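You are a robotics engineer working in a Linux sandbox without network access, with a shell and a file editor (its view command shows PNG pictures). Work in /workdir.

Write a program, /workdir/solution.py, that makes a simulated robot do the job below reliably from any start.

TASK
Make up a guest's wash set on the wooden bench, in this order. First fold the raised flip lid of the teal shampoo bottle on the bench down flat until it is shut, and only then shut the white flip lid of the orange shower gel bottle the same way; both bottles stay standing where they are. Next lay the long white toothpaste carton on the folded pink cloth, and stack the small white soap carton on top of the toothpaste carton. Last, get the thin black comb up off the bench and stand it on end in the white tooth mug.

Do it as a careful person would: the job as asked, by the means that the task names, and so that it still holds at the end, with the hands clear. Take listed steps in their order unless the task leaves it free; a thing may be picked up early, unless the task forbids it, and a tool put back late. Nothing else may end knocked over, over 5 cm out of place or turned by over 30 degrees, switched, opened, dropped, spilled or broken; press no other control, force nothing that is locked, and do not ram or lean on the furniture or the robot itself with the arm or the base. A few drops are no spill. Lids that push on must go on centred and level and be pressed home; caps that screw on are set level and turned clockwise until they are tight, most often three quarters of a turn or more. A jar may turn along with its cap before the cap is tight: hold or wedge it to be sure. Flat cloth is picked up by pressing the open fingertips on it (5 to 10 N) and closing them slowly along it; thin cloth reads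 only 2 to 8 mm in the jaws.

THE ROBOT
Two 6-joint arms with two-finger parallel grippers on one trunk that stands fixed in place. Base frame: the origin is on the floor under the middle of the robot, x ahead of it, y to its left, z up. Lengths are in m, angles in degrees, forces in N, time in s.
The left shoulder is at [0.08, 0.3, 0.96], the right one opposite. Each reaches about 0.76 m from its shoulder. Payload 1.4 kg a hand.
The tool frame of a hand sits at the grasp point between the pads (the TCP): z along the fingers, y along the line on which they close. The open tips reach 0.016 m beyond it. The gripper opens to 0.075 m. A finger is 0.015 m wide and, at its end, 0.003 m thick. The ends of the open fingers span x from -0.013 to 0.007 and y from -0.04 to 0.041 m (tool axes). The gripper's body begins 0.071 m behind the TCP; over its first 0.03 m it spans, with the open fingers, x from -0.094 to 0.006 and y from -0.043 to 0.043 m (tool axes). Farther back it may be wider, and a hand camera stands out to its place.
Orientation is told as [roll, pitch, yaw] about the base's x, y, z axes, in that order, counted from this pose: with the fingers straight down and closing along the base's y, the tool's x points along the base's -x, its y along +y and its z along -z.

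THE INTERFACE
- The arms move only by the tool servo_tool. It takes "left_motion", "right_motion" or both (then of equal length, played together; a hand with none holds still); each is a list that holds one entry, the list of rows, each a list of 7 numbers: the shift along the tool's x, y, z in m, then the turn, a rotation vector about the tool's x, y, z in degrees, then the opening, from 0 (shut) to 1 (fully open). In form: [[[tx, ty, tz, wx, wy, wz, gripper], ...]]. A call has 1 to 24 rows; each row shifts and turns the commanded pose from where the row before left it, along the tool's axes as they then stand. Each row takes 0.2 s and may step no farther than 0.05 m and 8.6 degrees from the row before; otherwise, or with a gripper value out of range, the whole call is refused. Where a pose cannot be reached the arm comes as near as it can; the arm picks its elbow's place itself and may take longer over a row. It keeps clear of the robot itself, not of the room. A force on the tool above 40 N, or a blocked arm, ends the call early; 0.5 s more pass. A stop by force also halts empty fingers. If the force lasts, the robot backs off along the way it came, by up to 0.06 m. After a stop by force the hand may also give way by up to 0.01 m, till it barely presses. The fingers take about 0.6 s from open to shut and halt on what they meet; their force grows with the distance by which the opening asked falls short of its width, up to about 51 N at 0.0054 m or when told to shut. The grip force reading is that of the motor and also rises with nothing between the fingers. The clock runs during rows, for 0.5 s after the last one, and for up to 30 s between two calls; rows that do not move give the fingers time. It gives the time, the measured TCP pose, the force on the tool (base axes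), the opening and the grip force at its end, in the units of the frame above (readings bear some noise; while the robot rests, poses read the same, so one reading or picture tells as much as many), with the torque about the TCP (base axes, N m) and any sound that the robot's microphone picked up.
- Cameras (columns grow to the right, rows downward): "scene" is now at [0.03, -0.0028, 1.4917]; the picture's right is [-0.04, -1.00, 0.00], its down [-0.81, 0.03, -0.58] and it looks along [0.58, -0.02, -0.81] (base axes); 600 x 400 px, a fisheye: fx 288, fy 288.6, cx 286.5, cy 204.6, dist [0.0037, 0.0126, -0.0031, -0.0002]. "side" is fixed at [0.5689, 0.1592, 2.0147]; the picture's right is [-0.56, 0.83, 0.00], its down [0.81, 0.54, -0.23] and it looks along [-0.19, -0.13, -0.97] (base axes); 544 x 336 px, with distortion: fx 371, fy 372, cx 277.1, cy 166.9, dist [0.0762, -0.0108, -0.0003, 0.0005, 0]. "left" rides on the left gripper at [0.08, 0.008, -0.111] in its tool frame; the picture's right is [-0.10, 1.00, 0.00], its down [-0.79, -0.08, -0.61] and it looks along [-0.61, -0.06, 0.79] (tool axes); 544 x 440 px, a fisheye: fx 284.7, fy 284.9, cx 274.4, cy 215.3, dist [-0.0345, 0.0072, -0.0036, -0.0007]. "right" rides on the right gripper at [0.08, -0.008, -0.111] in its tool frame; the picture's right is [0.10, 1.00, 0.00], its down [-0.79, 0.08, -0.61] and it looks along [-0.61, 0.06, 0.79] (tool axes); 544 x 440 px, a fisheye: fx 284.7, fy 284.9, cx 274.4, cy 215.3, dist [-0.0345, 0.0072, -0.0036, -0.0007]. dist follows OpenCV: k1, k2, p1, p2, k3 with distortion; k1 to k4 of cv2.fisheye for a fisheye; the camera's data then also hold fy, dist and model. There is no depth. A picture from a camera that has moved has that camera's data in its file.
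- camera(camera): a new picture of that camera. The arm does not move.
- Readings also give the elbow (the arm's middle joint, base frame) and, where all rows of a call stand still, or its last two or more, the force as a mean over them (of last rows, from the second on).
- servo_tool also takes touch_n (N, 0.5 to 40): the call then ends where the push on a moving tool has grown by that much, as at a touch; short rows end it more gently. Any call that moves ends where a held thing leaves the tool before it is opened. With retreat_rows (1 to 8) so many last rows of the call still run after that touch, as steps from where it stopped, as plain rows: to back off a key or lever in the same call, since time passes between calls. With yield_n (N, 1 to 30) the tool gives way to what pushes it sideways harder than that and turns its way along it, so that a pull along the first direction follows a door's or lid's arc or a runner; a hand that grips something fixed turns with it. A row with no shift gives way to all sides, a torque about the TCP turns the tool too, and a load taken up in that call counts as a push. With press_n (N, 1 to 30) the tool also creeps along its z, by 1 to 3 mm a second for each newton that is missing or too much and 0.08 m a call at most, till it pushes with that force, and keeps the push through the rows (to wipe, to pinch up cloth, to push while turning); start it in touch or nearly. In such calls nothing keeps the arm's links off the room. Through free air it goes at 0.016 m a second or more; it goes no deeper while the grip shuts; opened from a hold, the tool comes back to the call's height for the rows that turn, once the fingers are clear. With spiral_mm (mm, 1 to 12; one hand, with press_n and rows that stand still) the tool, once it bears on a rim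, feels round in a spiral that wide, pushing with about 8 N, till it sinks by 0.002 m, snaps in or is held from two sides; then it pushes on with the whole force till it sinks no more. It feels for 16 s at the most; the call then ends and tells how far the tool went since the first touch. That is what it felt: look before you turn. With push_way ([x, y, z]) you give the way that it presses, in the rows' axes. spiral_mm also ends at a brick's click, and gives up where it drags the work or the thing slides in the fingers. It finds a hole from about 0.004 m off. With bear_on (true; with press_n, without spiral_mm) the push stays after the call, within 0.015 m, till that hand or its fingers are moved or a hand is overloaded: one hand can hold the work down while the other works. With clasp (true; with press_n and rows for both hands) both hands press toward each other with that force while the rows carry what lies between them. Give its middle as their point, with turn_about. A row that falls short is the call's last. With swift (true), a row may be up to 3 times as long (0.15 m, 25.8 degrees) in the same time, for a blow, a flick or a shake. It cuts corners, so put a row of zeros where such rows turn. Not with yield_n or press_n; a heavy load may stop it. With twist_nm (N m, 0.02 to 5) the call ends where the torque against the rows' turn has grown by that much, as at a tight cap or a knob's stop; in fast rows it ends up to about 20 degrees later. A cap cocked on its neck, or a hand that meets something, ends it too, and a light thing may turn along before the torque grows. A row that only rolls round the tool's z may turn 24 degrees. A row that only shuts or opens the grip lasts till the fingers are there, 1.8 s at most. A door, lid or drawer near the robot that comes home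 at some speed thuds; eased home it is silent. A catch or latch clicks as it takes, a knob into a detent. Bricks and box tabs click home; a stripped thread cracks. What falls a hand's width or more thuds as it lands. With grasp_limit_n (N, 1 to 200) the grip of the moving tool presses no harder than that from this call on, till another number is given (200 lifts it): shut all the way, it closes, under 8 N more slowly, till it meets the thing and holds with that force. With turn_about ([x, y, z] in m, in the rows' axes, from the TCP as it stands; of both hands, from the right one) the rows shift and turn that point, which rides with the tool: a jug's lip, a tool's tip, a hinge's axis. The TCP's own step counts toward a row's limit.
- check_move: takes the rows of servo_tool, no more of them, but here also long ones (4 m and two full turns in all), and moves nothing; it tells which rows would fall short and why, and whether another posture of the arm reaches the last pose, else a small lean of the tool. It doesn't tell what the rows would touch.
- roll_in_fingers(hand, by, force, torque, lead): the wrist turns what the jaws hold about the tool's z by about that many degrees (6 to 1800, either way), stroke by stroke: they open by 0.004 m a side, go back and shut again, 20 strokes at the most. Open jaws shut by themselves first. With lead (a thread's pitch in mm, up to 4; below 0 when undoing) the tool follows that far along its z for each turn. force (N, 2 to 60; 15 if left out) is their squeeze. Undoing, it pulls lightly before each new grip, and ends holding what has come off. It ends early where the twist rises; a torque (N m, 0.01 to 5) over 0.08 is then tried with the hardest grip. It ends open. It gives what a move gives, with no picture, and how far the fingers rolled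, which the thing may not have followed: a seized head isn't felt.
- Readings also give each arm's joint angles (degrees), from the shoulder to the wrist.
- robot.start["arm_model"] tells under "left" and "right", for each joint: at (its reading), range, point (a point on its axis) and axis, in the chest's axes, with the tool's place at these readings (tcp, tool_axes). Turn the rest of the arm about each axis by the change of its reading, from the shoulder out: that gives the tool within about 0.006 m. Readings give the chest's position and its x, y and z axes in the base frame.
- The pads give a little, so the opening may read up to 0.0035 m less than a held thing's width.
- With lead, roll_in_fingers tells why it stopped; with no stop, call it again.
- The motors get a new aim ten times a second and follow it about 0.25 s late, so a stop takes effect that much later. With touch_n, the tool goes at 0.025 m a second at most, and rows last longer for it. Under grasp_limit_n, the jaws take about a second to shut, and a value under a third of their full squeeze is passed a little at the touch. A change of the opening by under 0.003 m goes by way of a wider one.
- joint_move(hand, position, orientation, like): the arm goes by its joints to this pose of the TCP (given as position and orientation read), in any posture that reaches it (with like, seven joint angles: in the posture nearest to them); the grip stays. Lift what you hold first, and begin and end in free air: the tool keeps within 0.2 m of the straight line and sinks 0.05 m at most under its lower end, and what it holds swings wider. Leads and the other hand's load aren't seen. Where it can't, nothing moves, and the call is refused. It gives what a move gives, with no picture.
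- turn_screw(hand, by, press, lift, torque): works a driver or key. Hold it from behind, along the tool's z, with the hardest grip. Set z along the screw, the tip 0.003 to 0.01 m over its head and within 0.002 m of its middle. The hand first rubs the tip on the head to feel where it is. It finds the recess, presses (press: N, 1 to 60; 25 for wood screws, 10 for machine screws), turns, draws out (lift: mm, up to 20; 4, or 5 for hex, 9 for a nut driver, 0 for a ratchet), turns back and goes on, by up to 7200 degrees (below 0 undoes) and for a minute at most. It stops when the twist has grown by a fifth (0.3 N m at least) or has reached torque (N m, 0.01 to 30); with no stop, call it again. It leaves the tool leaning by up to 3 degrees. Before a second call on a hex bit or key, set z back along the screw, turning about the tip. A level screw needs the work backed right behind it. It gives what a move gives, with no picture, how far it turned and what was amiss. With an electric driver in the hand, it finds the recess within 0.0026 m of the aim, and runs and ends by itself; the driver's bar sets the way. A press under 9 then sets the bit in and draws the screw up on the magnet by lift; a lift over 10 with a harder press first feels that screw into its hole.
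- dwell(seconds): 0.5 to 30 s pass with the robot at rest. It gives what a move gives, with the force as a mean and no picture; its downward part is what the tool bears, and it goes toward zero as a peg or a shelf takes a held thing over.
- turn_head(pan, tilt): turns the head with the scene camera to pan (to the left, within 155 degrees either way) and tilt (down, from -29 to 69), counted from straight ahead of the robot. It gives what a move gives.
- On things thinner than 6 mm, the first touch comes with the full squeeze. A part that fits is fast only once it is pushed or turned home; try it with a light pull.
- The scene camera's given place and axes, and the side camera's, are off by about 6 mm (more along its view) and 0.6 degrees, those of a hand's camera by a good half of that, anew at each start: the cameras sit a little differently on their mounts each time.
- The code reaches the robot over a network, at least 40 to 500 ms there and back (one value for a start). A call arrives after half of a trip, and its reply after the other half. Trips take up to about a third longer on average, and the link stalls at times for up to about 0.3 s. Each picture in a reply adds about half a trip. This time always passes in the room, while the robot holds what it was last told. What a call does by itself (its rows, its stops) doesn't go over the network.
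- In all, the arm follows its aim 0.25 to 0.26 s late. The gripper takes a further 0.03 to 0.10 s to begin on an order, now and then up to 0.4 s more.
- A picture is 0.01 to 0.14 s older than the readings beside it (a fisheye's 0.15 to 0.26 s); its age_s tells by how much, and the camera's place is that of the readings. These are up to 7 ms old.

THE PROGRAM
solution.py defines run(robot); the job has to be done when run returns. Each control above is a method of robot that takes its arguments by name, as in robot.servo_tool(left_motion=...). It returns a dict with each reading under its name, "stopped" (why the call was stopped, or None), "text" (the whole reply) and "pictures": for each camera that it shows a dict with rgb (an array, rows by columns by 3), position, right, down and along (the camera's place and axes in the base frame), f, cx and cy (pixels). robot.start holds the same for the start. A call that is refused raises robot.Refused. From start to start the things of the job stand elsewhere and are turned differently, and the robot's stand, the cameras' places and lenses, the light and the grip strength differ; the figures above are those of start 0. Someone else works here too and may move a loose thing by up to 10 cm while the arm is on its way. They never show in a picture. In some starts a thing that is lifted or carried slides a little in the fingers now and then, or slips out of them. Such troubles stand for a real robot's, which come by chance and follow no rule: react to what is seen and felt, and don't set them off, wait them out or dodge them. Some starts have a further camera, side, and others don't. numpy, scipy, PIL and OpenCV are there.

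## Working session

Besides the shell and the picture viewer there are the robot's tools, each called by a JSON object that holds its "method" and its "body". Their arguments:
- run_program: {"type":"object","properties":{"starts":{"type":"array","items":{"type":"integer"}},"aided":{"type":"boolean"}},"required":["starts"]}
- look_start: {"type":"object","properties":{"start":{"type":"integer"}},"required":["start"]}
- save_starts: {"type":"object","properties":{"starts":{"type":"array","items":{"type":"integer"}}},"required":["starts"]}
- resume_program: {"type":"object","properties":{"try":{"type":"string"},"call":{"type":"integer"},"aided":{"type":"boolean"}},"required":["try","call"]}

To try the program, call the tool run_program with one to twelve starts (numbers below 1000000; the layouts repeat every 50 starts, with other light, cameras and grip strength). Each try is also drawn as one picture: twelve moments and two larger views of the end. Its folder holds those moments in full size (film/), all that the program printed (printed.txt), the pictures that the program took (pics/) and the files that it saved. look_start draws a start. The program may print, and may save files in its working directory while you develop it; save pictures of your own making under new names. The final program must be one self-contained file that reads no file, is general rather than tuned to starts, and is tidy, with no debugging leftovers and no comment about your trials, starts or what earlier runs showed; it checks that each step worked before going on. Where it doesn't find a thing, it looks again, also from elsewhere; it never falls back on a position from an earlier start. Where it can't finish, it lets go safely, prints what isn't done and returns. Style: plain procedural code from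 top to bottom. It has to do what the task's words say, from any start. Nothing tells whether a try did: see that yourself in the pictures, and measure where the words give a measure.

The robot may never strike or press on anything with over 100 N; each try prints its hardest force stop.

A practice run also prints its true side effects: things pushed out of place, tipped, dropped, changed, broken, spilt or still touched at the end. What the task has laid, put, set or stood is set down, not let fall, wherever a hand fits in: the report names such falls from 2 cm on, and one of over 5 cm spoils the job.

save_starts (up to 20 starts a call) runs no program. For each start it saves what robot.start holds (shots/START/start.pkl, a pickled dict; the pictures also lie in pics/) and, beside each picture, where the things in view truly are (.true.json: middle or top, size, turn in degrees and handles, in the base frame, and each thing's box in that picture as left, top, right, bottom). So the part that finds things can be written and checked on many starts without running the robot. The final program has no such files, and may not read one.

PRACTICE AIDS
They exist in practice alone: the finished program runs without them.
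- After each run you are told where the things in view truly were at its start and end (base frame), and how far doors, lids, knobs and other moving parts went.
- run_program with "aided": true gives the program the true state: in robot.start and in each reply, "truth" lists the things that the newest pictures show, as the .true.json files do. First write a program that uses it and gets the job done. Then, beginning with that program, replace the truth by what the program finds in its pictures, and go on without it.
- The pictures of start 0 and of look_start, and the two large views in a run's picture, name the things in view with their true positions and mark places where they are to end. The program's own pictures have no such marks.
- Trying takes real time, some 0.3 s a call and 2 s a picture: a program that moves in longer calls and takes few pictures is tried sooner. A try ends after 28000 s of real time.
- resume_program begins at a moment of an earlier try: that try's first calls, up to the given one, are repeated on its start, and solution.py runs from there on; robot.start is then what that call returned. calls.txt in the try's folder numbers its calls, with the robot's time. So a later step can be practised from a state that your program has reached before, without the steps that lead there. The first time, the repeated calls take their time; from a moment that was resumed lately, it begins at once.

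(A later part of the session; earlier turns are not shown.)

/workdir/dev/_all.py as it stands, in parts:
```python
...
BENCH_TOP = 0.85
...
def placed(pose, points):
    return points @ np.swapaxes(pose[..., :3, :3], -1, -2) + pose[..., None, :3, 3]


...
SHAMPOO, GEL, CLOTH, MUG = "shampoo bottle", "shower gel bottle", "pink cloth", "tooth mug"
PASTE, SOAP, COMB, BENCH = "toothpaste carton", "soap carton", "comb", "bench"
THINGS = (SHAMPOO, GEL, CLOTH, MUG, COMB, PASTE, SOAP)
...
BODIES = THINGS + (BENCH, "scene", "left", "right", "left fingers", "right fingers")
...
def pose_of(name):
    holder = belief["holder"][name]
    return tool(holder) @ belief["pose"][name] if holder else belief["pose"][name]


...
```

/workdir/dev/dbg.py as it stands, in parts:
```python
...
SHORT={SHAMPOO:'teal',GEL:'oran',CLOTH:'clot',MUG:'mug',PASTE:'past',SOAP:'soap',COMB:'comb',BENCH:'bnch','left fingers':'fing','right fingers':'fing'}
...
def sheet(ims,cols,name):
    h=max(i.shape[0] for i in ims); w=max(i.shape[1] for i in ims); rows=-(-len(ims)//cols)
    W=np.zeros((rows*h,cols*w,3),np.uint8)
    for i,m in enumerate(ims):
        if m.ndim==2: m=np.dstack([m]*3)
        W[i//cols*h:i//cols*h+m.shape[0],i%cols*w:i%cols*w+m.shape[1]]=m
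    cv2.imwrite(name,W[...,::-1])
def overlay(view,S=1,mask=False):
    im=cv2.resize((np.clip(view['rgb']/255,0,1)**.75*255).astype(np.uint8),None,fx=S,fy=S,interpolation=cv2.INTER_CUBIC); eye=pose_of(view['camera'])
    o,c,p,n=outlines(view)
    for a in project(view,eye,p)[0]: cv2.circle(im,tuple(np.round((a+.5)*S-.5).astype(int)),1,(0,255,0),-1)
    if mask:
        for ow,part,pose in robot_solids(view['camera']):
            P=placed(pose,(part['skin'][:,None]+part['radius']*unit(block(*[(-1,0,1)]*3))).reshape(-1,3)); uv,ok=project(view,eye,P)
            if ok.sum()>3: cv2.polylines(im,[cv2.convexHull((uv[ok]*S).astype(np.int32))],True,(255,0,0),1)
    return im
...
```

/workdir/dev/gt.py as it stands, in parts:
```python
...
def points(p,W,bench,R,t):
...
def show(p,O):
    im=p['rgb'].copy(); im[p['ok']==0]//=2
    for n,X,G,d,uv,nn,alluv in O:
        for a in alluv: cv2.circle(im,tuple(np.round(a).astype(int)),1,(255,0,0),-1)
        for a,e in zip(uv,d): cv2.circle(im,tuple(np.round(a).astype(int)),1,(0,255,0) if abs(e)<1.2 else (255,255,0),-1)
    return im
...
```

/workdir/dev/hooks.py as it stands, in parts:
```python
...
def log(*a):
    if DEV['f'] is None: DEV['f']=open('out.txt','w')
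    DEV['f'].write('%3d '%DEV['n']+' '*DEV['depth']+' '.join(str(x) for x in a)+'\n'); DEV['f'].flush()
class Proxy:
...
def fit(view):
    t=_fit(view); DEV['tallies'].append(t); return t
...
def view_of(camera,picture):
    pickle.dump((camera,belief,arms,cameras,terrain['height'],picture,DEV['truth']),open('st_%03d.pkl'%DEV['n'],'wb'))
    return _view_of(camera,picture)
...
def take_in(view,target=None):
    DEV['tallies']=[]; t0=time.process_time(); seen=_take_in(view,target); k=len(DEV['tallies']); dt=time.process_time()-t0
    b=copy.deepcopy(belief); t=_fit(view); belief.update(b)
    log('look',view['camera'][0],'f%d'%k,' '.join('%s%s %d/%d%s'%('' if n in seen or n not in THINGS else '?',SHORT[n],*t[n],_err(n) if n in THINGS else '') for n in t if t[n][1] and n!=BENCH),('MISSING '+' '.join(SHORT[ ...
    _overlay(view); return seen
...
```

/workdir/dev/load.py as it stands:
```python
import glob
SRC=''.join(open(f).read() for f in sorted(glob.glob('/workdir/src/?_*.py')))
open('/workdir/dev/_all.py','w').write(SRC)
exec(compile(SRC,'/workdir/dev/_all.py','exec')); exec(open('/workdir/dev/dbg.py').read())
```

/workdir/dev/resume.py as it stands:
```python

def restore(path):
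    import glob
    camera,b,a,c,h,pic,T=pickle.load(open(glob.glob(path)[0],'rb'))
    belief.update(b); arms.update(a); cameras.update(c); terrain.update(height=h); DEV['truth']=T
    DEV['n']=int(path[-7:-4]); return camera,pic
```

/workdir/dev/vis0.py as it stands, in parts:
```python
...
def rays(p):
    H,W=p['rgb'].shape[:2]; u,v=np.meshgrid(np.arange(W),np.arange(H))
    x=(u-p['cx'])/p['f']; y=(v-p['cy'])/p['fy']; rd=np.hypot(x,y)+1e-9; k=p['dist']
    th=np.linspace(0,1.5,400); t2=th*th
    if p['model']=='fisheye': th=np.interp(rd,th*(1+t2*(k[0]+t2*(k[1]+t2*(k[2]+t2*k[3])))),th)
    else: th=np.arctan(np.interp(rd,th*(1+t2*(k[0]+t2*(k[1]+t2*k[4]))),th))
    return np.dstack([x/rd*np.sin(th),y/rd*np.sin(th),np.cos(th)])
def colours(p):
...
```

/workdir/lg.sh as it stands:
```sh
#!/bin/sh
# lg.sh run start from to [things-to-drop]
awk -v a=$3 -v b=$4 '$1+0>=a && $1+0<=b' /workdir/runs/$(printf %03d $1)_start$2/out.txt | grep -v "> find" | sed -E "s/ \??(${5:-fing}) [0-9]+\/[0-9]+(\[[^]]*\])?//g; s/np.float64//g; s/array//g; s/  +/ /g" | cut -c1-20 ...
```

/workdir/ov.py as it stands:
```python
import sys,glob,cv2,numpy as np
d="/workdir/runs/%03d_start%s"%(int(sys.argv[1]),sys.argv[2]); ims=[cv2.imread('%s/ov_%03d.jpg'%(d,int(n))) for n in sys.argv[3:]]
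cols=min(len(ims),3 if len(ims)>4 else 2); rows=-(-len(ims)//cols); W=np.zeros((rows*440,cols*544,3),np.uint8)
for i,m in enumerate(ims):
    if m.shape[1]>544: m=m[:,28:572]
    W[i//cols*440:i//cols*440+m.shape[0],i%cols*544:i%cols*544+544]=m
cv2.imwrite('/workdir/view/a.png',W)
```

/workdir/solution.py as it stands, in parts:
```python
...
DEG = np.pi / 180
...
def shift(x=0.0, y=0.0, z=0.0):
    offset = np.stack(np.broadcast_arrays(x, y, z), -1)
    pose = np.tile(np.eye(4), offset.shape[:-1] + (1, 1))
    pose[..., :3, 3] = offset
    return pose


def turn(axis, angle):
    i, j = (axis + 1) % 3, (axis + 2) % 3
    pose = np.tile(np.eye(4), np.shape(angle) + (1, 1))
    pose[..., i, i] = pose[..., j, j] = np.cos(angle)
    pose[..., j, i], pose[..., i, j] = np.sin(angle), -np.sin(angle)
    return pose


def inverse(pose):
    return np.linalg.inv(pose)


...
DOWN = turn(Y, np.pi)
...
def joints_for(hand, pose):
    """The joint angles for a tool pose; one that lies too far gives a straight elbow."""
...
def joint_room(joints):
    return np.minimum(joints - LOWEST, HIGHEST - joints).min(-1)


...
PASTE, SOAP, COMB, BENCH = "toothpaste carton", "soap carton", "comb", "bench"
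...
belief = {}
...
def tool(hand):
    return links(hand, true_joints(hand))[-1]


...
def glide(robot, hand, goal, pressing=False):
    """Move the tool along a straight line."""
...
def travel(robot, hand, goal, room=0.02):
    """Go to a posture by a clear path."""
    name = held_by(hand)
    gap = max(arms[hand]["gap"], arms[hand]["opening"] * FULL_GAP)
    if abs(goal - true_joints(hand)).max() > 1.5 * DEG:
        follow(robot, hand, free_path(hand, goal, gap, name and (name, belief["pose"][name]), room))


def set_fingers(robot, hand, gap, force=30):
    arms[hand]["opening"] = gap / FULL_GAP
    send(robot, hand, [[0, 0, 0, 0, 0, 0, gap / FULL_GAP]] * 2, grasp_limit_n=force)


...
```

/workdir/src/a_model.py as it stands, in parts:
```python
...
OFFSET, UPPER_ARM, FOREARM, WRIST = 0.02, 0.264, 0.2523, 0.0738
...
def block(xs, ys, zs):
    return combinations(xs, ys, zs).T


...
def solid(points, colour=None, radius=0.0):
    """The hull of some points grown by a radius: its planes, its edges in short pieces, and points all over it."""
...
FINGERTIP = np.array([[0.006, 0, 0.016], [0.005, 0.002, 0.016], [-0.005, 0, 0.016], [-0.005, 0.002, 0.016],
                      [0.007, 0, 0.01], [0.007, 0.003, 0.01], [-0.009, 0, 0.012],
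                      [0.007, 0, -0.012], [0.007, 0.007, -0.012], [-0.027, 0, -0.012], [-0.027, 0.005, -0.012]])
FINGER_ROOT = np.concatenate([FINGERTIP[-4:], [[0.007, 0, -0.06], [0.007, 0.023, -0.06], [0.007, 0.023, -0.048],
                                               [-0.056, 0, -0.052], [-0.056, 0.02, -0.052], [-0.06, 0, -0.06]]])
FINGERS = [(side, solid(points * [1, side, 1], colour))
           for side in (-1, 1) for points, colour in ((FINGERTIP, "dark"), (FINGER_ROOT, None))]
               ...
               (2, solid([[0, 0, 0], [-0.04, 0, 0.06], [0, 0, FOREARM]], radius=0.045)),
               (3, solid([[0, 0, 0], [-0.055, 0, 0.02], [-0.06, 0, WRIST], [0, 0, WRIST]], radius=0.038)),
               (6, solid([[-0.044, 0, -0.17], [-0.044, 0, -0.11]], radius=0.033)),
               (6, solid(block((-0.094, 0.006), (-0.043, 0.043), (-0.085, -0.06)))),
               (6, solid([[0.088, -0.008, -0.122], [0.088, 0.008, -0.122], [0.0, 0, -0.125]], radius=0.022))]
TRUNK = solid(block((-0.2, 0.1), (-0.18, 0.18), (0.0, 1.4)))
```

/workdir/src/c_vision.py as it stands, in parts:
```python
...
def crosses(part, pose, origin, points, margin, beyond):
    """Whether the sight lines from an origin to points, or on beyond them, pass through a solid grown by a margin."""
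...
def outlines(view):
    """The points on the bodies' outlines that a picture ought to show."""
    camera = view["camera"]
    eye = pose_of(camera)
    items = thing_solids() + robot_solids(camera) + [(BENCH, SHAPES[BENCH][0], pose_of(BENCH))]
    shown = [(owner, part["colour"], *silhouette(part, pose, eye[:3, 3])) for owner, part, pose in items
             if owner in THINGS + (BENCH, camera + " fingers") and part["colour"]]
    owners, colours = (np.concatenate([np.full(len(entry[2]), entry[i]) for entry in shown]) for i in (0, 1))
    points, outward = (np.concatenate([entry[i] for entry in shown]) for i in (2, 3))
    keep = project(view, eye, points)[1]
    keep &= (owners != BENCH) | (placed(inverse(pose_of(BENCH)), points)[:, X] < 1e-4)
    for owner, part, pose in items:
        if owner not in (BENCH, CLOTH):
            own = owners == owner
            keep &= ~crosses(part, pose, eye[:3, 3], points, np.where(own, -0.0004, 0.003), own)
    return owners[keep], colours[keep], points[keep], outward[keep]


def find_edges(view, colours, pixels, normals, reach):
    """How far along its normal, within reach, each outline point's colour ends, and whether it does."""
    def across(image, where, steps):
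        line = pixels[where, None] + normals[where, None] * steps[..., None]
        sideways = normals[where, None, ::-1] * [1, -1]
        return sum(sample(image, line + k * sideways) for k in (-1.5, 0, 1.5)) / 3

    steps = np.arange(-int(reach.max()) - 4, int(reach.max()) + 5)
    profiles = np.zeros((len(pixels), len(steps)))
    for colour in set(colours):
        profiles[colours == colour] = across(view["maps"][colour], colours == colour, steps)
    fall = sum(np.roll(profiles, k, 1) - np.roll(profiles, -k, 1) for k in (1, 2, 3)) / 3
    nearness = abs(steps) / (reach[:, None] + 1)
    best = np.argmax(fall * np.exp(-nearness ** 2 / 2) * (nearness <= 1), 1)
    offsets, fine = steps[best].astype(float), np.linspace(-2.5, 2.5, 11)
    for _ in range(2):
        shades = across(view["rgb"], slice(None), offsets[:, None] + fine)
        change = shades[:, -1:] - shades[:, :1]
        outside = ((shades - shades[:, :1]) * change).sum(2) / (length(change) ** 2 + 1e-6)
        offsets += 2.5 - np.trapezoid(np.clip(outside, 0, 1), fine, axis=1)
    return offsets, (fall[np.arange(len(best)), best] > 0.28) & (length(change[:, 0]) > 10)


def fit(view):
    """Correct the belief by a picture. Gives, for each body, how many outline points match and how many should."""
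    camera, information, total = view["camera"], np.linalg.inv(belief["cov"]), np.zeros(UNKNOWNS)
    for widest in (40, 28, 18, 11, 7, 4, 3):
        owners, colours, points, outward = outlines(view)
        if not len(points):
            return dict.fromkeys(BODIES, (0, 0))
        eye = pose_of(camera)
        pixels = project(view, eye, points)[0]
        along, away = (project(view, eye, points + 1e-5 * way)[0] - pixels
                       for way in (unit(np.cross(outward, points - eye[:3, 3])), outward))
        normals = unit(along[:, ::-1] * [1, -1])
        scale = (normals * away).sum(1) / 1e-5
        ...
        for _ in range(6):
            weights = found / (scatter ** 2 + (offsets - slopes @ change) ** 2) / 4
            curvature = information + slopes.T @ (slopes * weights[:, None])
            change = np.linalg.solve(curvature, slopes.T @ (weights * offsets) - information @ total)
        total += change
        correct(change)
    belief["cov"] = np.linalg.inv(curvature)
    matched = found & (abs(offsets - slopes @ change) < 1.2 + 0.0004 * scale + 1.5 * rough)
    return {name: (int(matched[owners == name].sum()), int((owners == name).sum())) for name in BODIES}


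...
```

{"method": "resume_program", "body": {"try": "runs/011_start1", "call": 182, "aided": true}}

```text
start 1: the program crashed; ended at 364 s after 9 calls; force stops 0; side effects: none; picture: runs/015_start1/film.png
truly, at the start (base frame, m): shampoo bottle flip lid middle [0.578, -0.25, 1.064], turned to 110.0 degrees (shut 0.0, open 150.0); shower gel bottle flip lid middle [0.58, -0.13, 1.044], turned to 110.0 degrees (shut 0.0, open 150.0); toothpaste box middle [0.555, 0.293, 0.869], turned 6.0 degrees; folded cleaning cloth middle [0.728, 0.098, 0.86], turned 89.0 degrees; soap box middle [0.515, 0.05, 0.867], turned 90.0 degrees; comb middle [0.551, -0.173, 0.852], turned -92.0 degrees; tooth mug middle [0.561, -0.391, 0.9], turned -22.0 degrees; shampoo bottle middle [0.61, -0.25, 0.947], turned 90.0 degrees; shower gel bottle middle [0.61, -0.13, 0.938], turned 90.0 degrees; soap pump head middle [0.81, -0.26, 0.864], slid to -0.0 (shut 0.0, open 0.012); cleaning cupboard drawer middle [0.781, 0.34, 0.729], slid to 0.0 (shut 0.0, open 0.575); soap pump middle [0.842, -0.191, 0.866], turned -30.0 degrees; right soap cupboard door middle [0.537, -0.284, 0.461], turned to 0.0 degrees (shut 0.0, open 108.0)
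truly, at the end (base frame, m): shampoo bottle flip lid middle [0.61, -0.25, 1.05], turned to -0.0 degrees (shut 0.0, open 150.0); shower gel bottle flip lid middle [0.61, -0.13, 1.03], turned to -0.0 degrees (shut 0.0, open 150.0); toothpaste box middle [0.724, 0.098, 0.889], turned -22.0 degrees; folded cleaning cloth middle [0.728, 0.098, 0.86], turned 89.0 degrees; soap box middle [0.697, 0.108, 0.925], turned 158.0 degrees; comb middle [0.522, -0.173, 0.852], turned -89.0 degrees; tooth mug middle [0.57, -0.39, 0.9], turned -22.0 degrees; shower gel bottle middle [0.61, -0.13, 0.938], turned 91.0 degrees; shampoo bottle middle [0.61, -0.25, 0.947], turned 90.0 degrees; hand towel middle [-0.198, 0.682, 1.02], its own corners [[-0.342, 0.666, 0.868], [-0.057, 0.669, 0.871], [-0.061, 0.701, 0.898], [-0.338, 0.692, 0.9]], 7% lying open; soap bottle middle [0.82, -0.07, 0.906], turned -90.0 degrees
truly, parts that move: shampoo bottle flip lid turns from 0 (shut) to 150 (open) degrees: 110 at the start, -0 to 110 on the way, -0 at the end; shower gel bottle flip lid turns from 0 (shut) to 150 (open) degrees: 110 at the start, -0 to 110 on the way, -0 at the end; soap pump head slides from 0 (shut) to 12 (open) mm: -0 at the start, -0 to -0 on the way, -0 at the end; cleaning cupboard drawer slides from 0 (shut) to 575 (open) mm: 0 at the start, 0 to 0 on the way, 0 at the end; right soap cupboard door turns from 0 (shut) to 108 (open) degrees: 0 at the start, 0 to 0 on the way, 0 at the end; left soap cupboard door turns from 0 (shut) to 108 (open) degrees: 0 at the start, 0 to 0 on the way, 0 at the end
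Traceback (most recent call last):
  File "solution.py", line 1507, in run
    if i==0: travel(robot,'left',joints_for('left',plan_viewpoint('left',P,-80*DEG,0,.03)))
                                 ~~~~~~~~~~^^^^^^^^^^^^^^^^^^^^^^^^^^^^^^^^^^^^^^^^^^^^^^^
  File "solution.py", line 95, in joints_for
    wrist = inverse(SHOULDER[hand]) @ pose @ inverse(FLANGE)
            ~~~~~~~~~~~~~~~~~~~~~~~~^~~~~~
ValueError: matmul: Input operand 1 does not have enough dimensions (has 0, gufunc core with signature (n?,k),(k,m?)->(n?,m?) requires 1)
```

```bash
cd /workdir; tail -n +2 runs/015_start1/out.txt | cut -c1-170; ls runs/015_start1/*.pkl
```

```text
184 1 [-108.2   45.7  -61. ] [0.561, -0.391, 0.9] 0
186 2 [-111.9   41.1  -64.2] [0.566, -0.388, 0.901] 2
188 3 [-115.9   38.7  -67.9] [0.57, -0.387, 0.902] 5
190 = set_fingers r 0.075 -> 0.0749
190 = free_path ('r', 1, array([48., 11., 82., 38., 40., 29.]))
runs/015_start1/st_182.pkl
```

```bash
cd /workdir; export OPENBLAS_NUM_THREADS=1; cat > dev/u8.py <<'E'
exec(open('/workdir/dev/load.py').read())
restore(11,1,182)
P=np.array([.38,-.06,1.12])
for d in (.24,.28):
  for down in (0,10,25):
    eye=shift(*P)@turn(Z,-90*DEG)@turn(Y,(90+down)*DEG)@turn(Z,90*DEG)@shift(z=-d)@turn(X,-20*DEG); g=eye@inverse(belief['pose']['left']); j=joints_for('left',g); print(d,down,j/DEG,joint_room(j)/DEG,g[:3,3])
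E
python dev/u8.py
cat > dev/x2.py <<'E'
def run(robot):
    robot=Proxy(robot); cam,pic=restore('/workdir/runs/011_start1/st_182.pkl'); take_in(view_of(cam,pic),COMB)
    hand='right'; a=tool(hand); glide(robot,hand,shift(z=.05)@a)
    P=np.array([.38,-.06,1.12])
    eye=shift(*P)@turn(Z,-90*DEG)@turn(Y,100*DEG)@turn(Z,90*DEG)@shift(z=-.26)@turn(X,-20*DEG)
    travel(robot,'left',joints_for('left',eye@inverse(belief['pose']['left'])))
    for i,(R,gap) in enumerate([(turn(Y,-60*DEG)@DOWN,.075),(turn(Y,-60*DEG)@DOWN@turn(Z,70*DEG),.075),(turn(Y,-60*DEG)@DOWN@turn(Z,-70*DEG),.075),(turn(Y,-60*DEG)@DOWN@turn(Z,-70*DEG),.01)]):
        g=shift(*P)@R@shift(.044,0,.09); set_fingers(robot,hand,gap)
        try: travel(robot,hand,joints_for(hand,g))
        except RuntimeError as e: log(e); continue
        view_of('left',robot.camera(camera='left')['pictures']['left'])
E
cat src/?_*.py dev/hooks.py dev/resume.py dev/x2.py > solution.py
```

```text
0.24 0 [-16.86   6.32  64.58  67.7   65.76  40.28] 22.241939850032193 [0.38 0.06 1.16]
0.24 10 [-21.07  16.48  39.43  90.31  55.69  45.26] 11.392935327822423 [0.38 0.05 1.18]
0.24 25 [-28.8   34.63   0.   118.27  40.07  45.67] -18.0 [0.38 0.03 1.2 ]
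0.28 0 [-10.13   8.3   59.92  83.9   69.61  54.88] 17.796078199235797 [0.38 0.1  1.16]
0.28 10 [-14.73  18.43  33.24 103.16  58.82  55.47] -1.4552956797412455 [0.38 0.09 1.18]
0.28 25 [-23.6   32.58   0.   124.44  42.27  51.92] -22.736066971546737 [0.38 0.07 1.22]
```

```bash
cd /workdir; sed -i 's/turn(Y,100\*DEG)/turn(Y,90*DEG)/; s/shift(z=-.26)/shift(z=-.28)/' dev/x2.py; cat src/?_*.py dev/hooks.py dev/resume.py dev/x2.py > solution.py
```

```text
(no output)
```

{"method": "resume_program", "body": {"try": "runs/011_start1", "call": 182, "aided": true}}

```text
start 1: the program ran to its end; ended at 391 s after 15 calls; force stops 0; side effects: none; picture: runs/016_start1/film.png
truly, at the start (base frame, m): shampoo bottle flip lid middle [0.578, -0.25, 1.064], turned to 110.0 degrees (shut 0.0, open 150.0); shower gel bottle flip lid middle [0.58, -0.13, 1.044], turned to 110.0 degrees (shut 0.0, open 150.0); toothpaste box middle [0.555, 0.293, 0.869], turned 6.0 degrees; folded cleaning cloth middle [0.728, 0.098, 0.86], turned 89.0 degrees; soap box middle [0.515, 0.05, 0.867], turned 90.0 degrees; comb middle [0.551, -0.173, 0.852], turned -92.0 degrees; tooth mug middle [0.561, -0.391, 0.9], turned -22.0 degrees; shampoo bottle middle [0.61, -0.25, 0.947], turned 90.0 degrees; shower gel bottle middle [0.61, -0.13, 0.938], turned 90.0 degrees; soap pump head middle [0.81, -0.26, 0.864], slid to -0.0 (shut 0.0, open 0.012); cleaning cupboard drawer middle [0.781, 0.34, 0.729], slid to 0.0 (shut 0.0, open 0.575); soap pump middle [0.842, -0.191, 0.866], turned -30.0 degrees; right soap cupboard door middle [0.537, -0.284, 0.461], turned to 0.0 degrees (shut 0.0, open 108.0)
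truly, at the end (base frame, m): shampoo bottle flip lid middle [0.61, -0.25, 1.05], turned to -0.0 degrees (shut 0.0, open 150.0); shower gel bottle flip lid middle [0.61, -0.13, 1.03], turned to -0.0 degrees (shut 0.0, open 150.0); toothpaste box middle [0.724, 0.098, 0.889], turned -22.0 degrees; folded cleaning cloth middle [0.728, 0.098, 0.86], turned 89.0 degrees; soap box middle [0.697, 0.108, 0.925], turned 158.0 degrees; comb middle [0.522, -0.173, 0.852], turned -89.0 degrees; tooth mug middle [0.561, -0.391, 0.9], turned -22.0 degrees; shower gel bottle middle [0.61, -0.13, 0.938], turned 91.0 degrees; shampoo bottle middle [0.61, -0.25, 0.947], turned 90.0 degrees; soap bottle middle [0.82, -0.07, 0.906], turned -90.0 degrees; soap pump head middle [0.81, -0.26, 0.864], slid to -0.0 (shut 0.0, open 0.012); soap pump middle [0.842, -0.191, 0.866], turned -30.0 degrees
truly, parts that move: shampoo bottle flip lid turns from 0 (shut) to 150 (open) degrees: 110 at the start, -0 to 110 on the way, -0 at the end; shower gel bottle flip lid turns from 0 (shut) to 150 (open) degrees: 110 at the start, -0 to 110 on the way, -0 at the end; soap pump head slides from 0 (shut) to 12 (open) mm: -0 at the start, -0 to -0 on the way, -0 at the end; cleaning cupboard drawer slides from 0 (shut) to 575 (open) mm: 0 at the start, 0 to 0 on the way, 0 at the end; right soap cupboard door turns from 0 (shut) to 108 (open) degrees: 0 at the start, 0 to 0 on the way, 0 at the end
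```

```bash
cd /workdir; export OPENBLAS_NUM_THREADS=1; tail -n +2 runs/016_start1/out.txt | cut -c1-170; cat > dev/u8.py <<'E'
exec(open('/workdir/dev/load.py').read())
ims=[]
for f in sorted(glob.glob('runs/016_start1/st_*.pkl'))[1:]:
    cam,pic,T=restore(16,1,int(f[-7:-4])); v=view_of(cam,pic); v['rgb']=255*(v['rgb']/255)**.7
    ims.append(overlay(v,2.4,True)[0:620,250:1050])
sheet(ims,2,'view/a.png')
E
python dev/u8.py
```

```text
183 = free_path ('l', 1, array([-10.,   8.,  60.,  84.,  70.,  55.]))
186 = set_fingers r 0.075 -> 0.0749
186 = free_path ('r', 1, array([43.,  4., 90., 34., 37., 25.]))
189 = set_fingers r 0.075 -> 0.0749
189 = free_path ('r', 3, array([43.,  4., 90., 34., 37., 95.]))
192 = set_fingers r 0.075 -> 0.0749
192 = free_path ('r', 4, array([ 43.,   4.,  90.,  34.,  37., -45.]))
196 = set_fingers r 0.010 -> 0.0099
```

View /workdir/view/a.png

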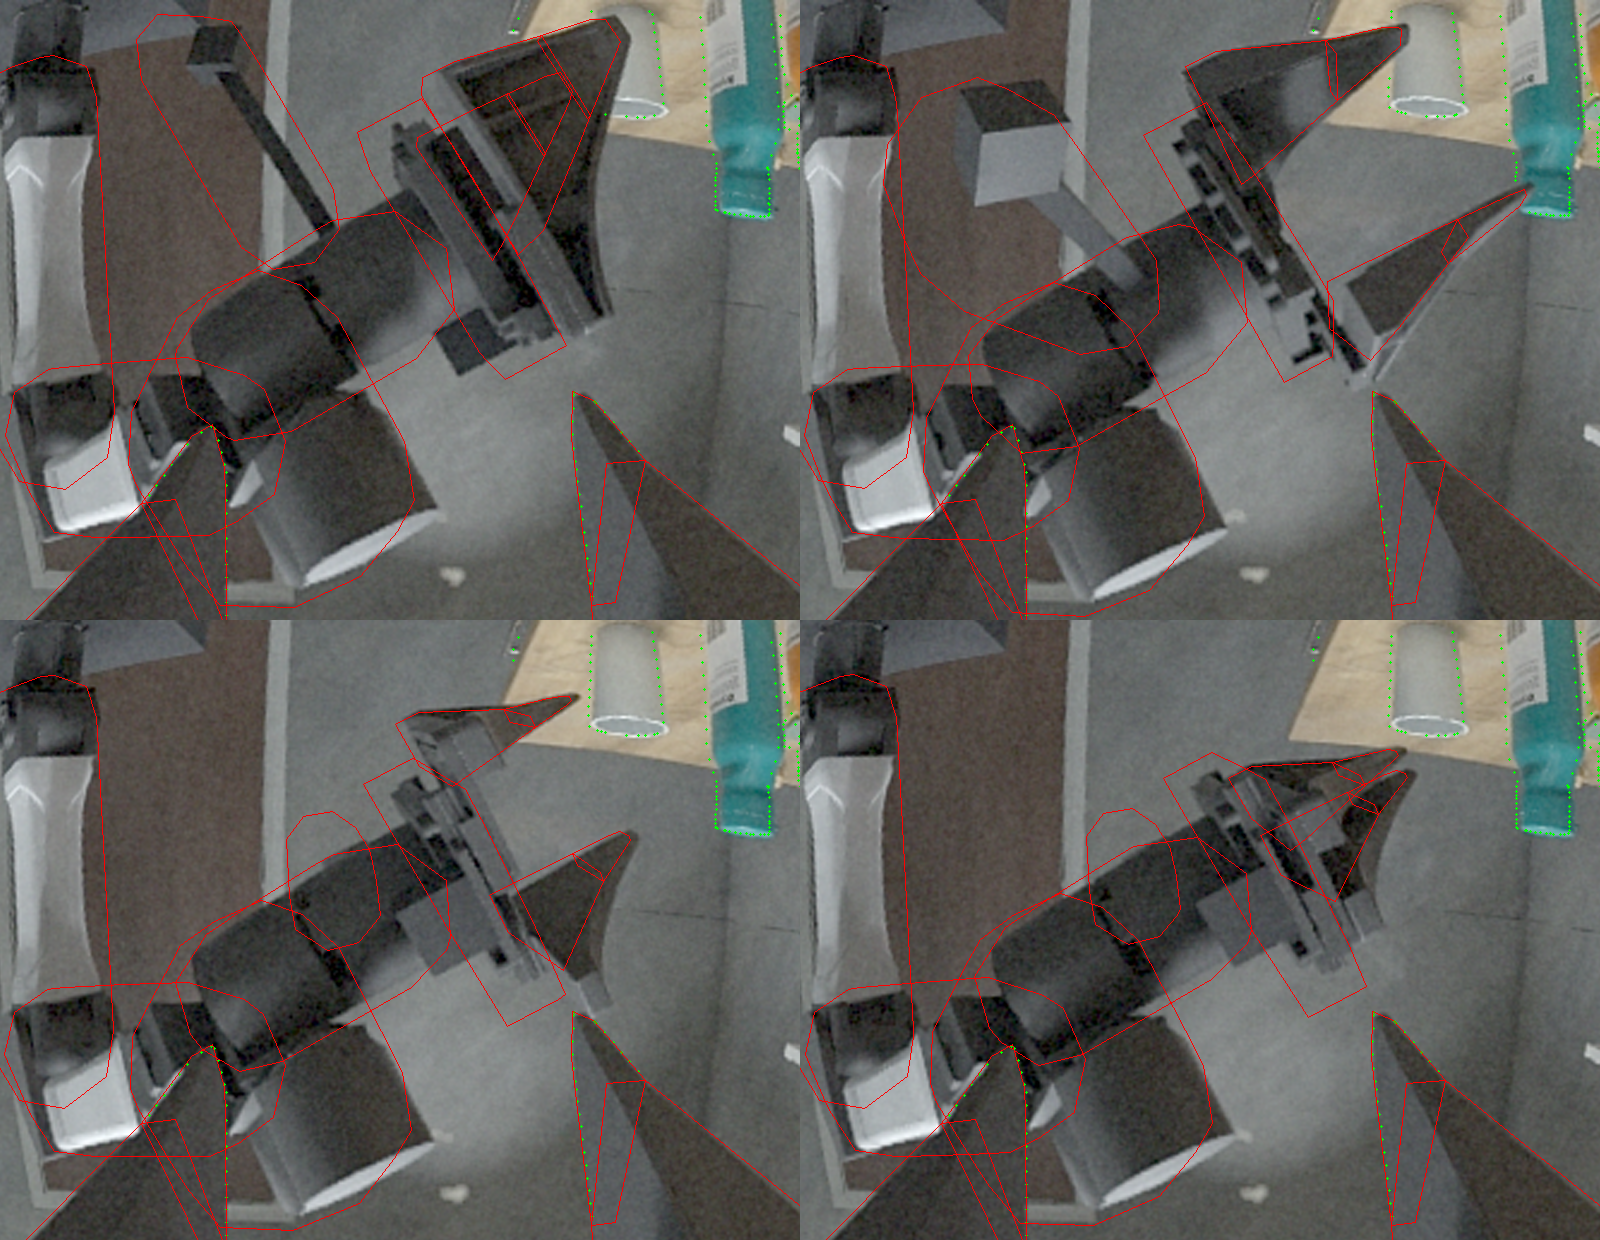

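```bash
cd /workdir; export OPENBLAS_NUM_THREADS=1; python - <<'E'
s=open('src/a_model.py').read()
old=s[s.index("FINGER_ROOT ="):s.index("FINGERS = [")]
new='''FINGER_ROOT = np.concatenate([FINGERTIP[-4:], block((-0.088, 0.007), (0.0, 0.024), (-0.062, -0.05))])
'''
s=s.replace(old,new)
s=s.replace("[[0, 0, 0], [-0.055, 0, 0.02], [-0.06, 0, WRIST], [0, 0, WRIST]]","[[0, 0, 0], [-0.055, 0, 0.02], [-0.068, 0, WRIST], [0, 0, WRIST]]")
s=s.replace("(6, solid(block((-0.094, 0.006), (-0.043, 0.043), (-0.085, -0.06)))),","(6, solid(block((-0.094, 0.006), (-0.043, 0.043), (-0.085, -0.06)))),\n               (6, solid(block((-0.096, -0.07), (-0.016, 0.016), (-0.102, -0.085)))),")
open('src/a_model.py','w').write(s)
E
./lg.sh 11 4 120 176 'teal|oran|fing|clot|past' | grep -v "free_path\|settle\|set_fing" | tail -32
```

```text
133 look s f4 ?mug 3/4[3 -1 0] soap 22/30[7 -1 -1 -0d] MISSING comb
133 = comb_in_mug False
135 look r f5 mug 34/47[3 -2 0] ?soap 4/15[6 -1 -0 -0d] MISSING comb
136 = comb_in_mug False
136 # -> False cpu 16
136 # g
136 > clear_hands
136 # -> None cpu 0
136 # stand_comb comb
137 look s f4 ?mug 4/5[3 -1 0] soap 22/30[6 -1 -0 -0d] MISSING comb
139 look r f3 mug 31/46[3 -2 0] ?soap 2/22[6 -1 -0 -0d] MISSING comb
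142 look s f4 ?mug 2/5[3 -2 0] soap 22/30[6 -1 -0 -0d] MISSING comb
144 look s f4 ?mug 9/10[3 -1 0] soap 19/30[6 -1 -0 -0d] MISSING comb
146 look s f4 ?mug 3/4[3 -1 0] soap 22/30[6 -1 -0 -0d] MISSING comb
148 look l f1 mug 11/16[3 -1 0] soap 13/19[6 -1 -0 -0d] MISSING comb
151 look l f1 MISSING comb
154 look r f7 mug 17/19[3 -2 0] soap 22/31[9 4 0 -1d] MISSING comb
157 look r f2 mug 29/48[3 -2 0] ?soap 9/16[6 2 2 -2d] MISSING comb
160 look l f5 ?soap 7/26[12 6 -1 2d] MISSING comb
163 look l f3 soap 34/42[8 -2 -0 0d] MISSING comb
167 look r f1 soap 26/41[6 -1 1 1d] MISSING comb
171 look r f6 mug 19/27[3 -2 0] comb 17/28[222 -190 -98] ?soap 8/24[6 -1 2 1d] 
172 = plan_transfer inf left False False
173 look s f5 ?mug 3/4[3 -2 0] comb 19/35[350 -72 -93] soap 22/30[6 -1 2 1d] 
175 look r f5 mug 29/46[3 -2 0] ?comb 9/19[347 -70 -92] ?soap 9/22[6 -1 2 1d] 
176 > pick_up comb
176 = plan_transfer inf left False False
176 TROUBLE can't reach the comb ['stand_comb', 'transfer', 'pick_up']
176 # g
176 > clear_hands
176 # -> None cpu 0
176 # stand_comb comb
```

```bash
cd /workdir; python ov.py 11 4 133 135 171 173
```

```text
(no output)
```

View /workdir/view/a.png

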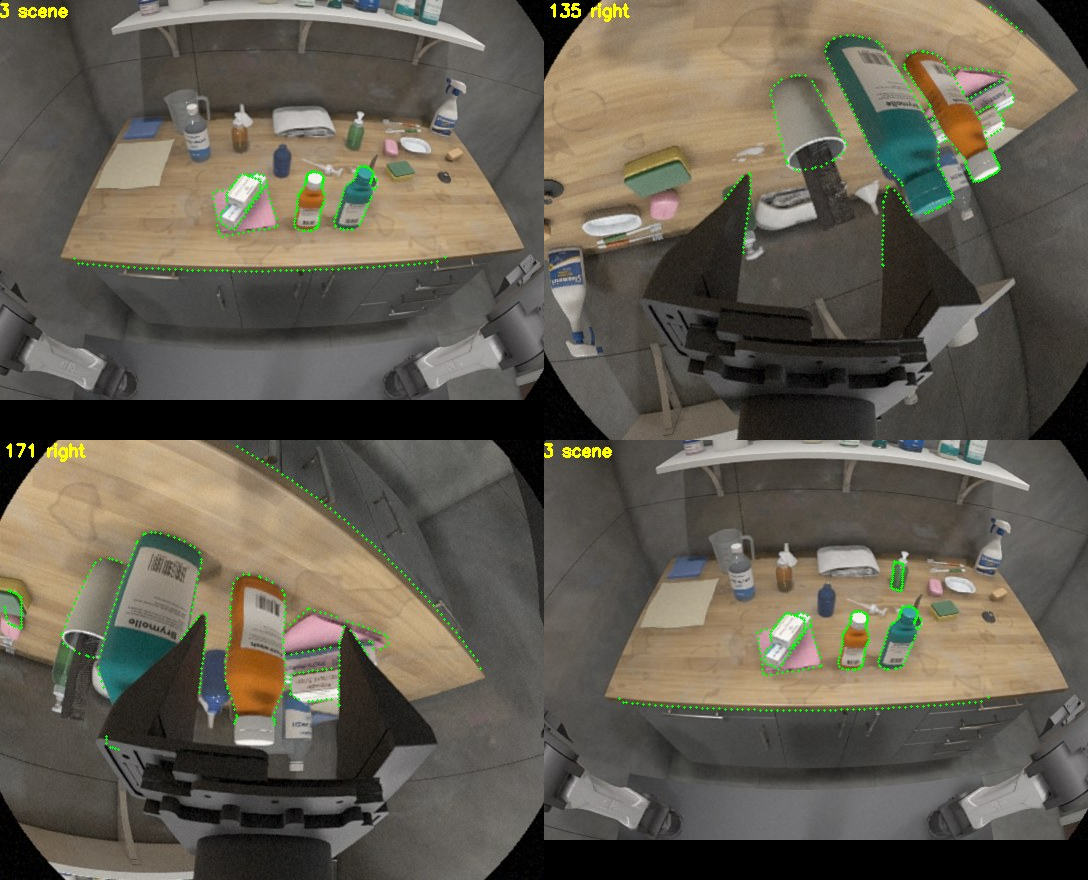

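```bash
cd /workdir; export OPENBLAS_NUM_THREADS=1; python - <<'E'
s=open('src/c_vision.py').read()
s=s.replace('''    """The points on the bodies' outlines that a picture ought to show."""''','''    """The points on the bodies' outlines that lie in view, and which of them ought to stand out from their ground."""''')
old=s[s.index("    for owner, part, pose in items:\n        if owner not in (BENCH, CLOTH):"):s.index("def find_edges")]
new='''    rays = points - eye[:3, 3]
    ground = eye[:3, 3] + rays * ((BENCH_TOP - eye[Z, 3]) / np.minimum(rays[:, Z], -1e-6))[:, None]
    ground = placed(inverse(pose_of(BENCH)), ground)
    on_wood = (ground[:, X] > 0.008) & (ground[:, X] < 0.45) & (abs(ground[:, Y]) < 0.6)
    for owner, part, pose in items:
        if owner not in (BENCH, CLOTH):
            own = owners == owner
            keep &= ~crosses(part, pose, eye[:3, 3], points, np.where(own, -0.0004, 0.003), own)
            on_wood &= own | ~crosses(part, pose, eye[:3, 3], points, 0.003, True)
    plain = on_wood | np.isin(colours, ("teal", "orange", "pink", "bright"))
    return owners[keep], colours[keep], points[keep], outward[keep], plain[keep]


'''
s=s.replace(old,new)
s=s.replace("owners, colours, points, outward = outlines(view)","owners, colours, points, outward, plain = outlines(view)")
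s=s.replace("int((owners == name).sum())) for name in BODIES}","int((matched | plain)[owners == name].sum())) for name in BODIES}")
s=s.replace("    return {name: (int(matched","    view['dbg'] = (pixels, matched, plain, found, owners)  #DBG\n    return {name: (int(matched")
open('src/c_vision.py','w').write(s)
for f in ('dev/hooks.py','dev/dbg.py'):
    s=open(f).read(); s=s.replace("o,c,p,n=outlines(view)","o,c,p,n,_=outlines(view)"); open(f,'w').write(s)
E
cat >> dev/dbg.py <<'E'
def marks(view,S=1,only=None):
    im=cv2.resize((np.clip(view['rgb']/255,0,1)**.7*255).astype(np.uint8),None,fx=S,fy=S,interpolation=cv2.INTER_CUBIC); px,m,pl,fo,ow=view['dbg']
    for a,x,y,f,o in zip(px,m,pl,fo,ow):
        if only is None or o==only: cv2.circle(im,tuple(np.round((a+.5)*S-.5).astype(int)),1 if S<2 else 2,(0,255,0) if x else (255,255,0) if not y else (255,0,255) if f else (255,0,0),-1)
    return im
def crop(view,name,size=300):
    px,m,pl,fo,ow=view['dbg']; p=px[ow==name]; c=(p.min(0)+p.max(0))/2; h=max(30,(p.max(0)-p.min(0)).max()/2+12); S=size/2/h
    im=marks(view,S,name); im=cv2.copyMakeBorder(im,size,size,size,size,0); x,y=(c*S+size/2).astype(int); return im[y:y+size,x:x+size].copy()
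def cases(spec):
    for run,s,hi in spec:
        for f in sorted(glob.glob('/workdir/runs/%03d_start%d/st_*.pkl'%(run,s))):
            if int(f[-7:-4])<=hi: yield run,s,int(f[-7:-4])
GOOD=[(10,0,130),(11,1,180),(11,2,42),(11,3,42),(11,4,125),(11,5,39),(11,9,27),(11,12,41),(11,24,39)]
E
cat > dev/v1.py <<'E'
exec(open('/workdir/dev/load.py').read())
R=[]
for run,s,n in cases(GOOD):
    cam,pic,T=restore(run,s,n)
    if belief['missing']-{SOAP} or BENCH not in belief['pose']: continue
    v=view_of(cam,pic); t=fit(v)
    for k in THINGS:
        if t[k][1]>=15: R.append((k,cam=='scene',t[k][0]/t[k][1],(run,s,n),crop(v,k,270) if t[k][0]<.72*t[k][1] else None,t[k]))
for k in THINGS:
    for sc in (True,False):
        r=[x[2] for x in R if x[0]==k and x[1]==sc]; print(SHORT[k],'scene' if sc else 'hand ',len(r),np.percentile(r,[0,5,25,50]))
ims=[]; done=set()
for x in sorted([x for x in R if x[4] is not None],key=lambda x:x[2]):
    key=(x[0],x[1],x[3][1],x[3][2]//(200 if x[1] else 25))
    if key in done: continue
    done.add(key); cv2.putText(x[4],'%d/%d %d/%d'%(*x[3][1:],*x[5]),(3,14),0,.5,(255,255,255),2); ims.append(x[4])
sheet(ims[:24],6,'view/a.png')
E
python dev/v1.py
```

```text
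teal scene 46 [0.2  0.57 0.73 0.75]
teal hand  113 [0.36 0.47 0.7  0.88]
oran scene 46 [0.72 0.74 0.8  0.86]
oran hand  108 [0.41 0.55 0.78 0.86]
clot scene 46 [0.87 0.93 0.95 0.97]
clot hand  121 [0.8  0.88 0.94 0.97]
mug scene 35 [0.78 0.87 0.94 0.97]
mug hand  55 [0.56 0.73 0.87 0.96]
comb scene 46 [0.54 0.8  0.84 0.89]
comb hand  57 [0.83 0.9  0.95 0.98]
past scene 46 [0.7  0.76 0.86 0.93]
past hand  91 [0.53 0.66 0.82 0.92]
soap scene 43 [0.82 0.83 0.93 1.  ]
soap hand  70 [0.64 0.74 0.82 0.89]
```

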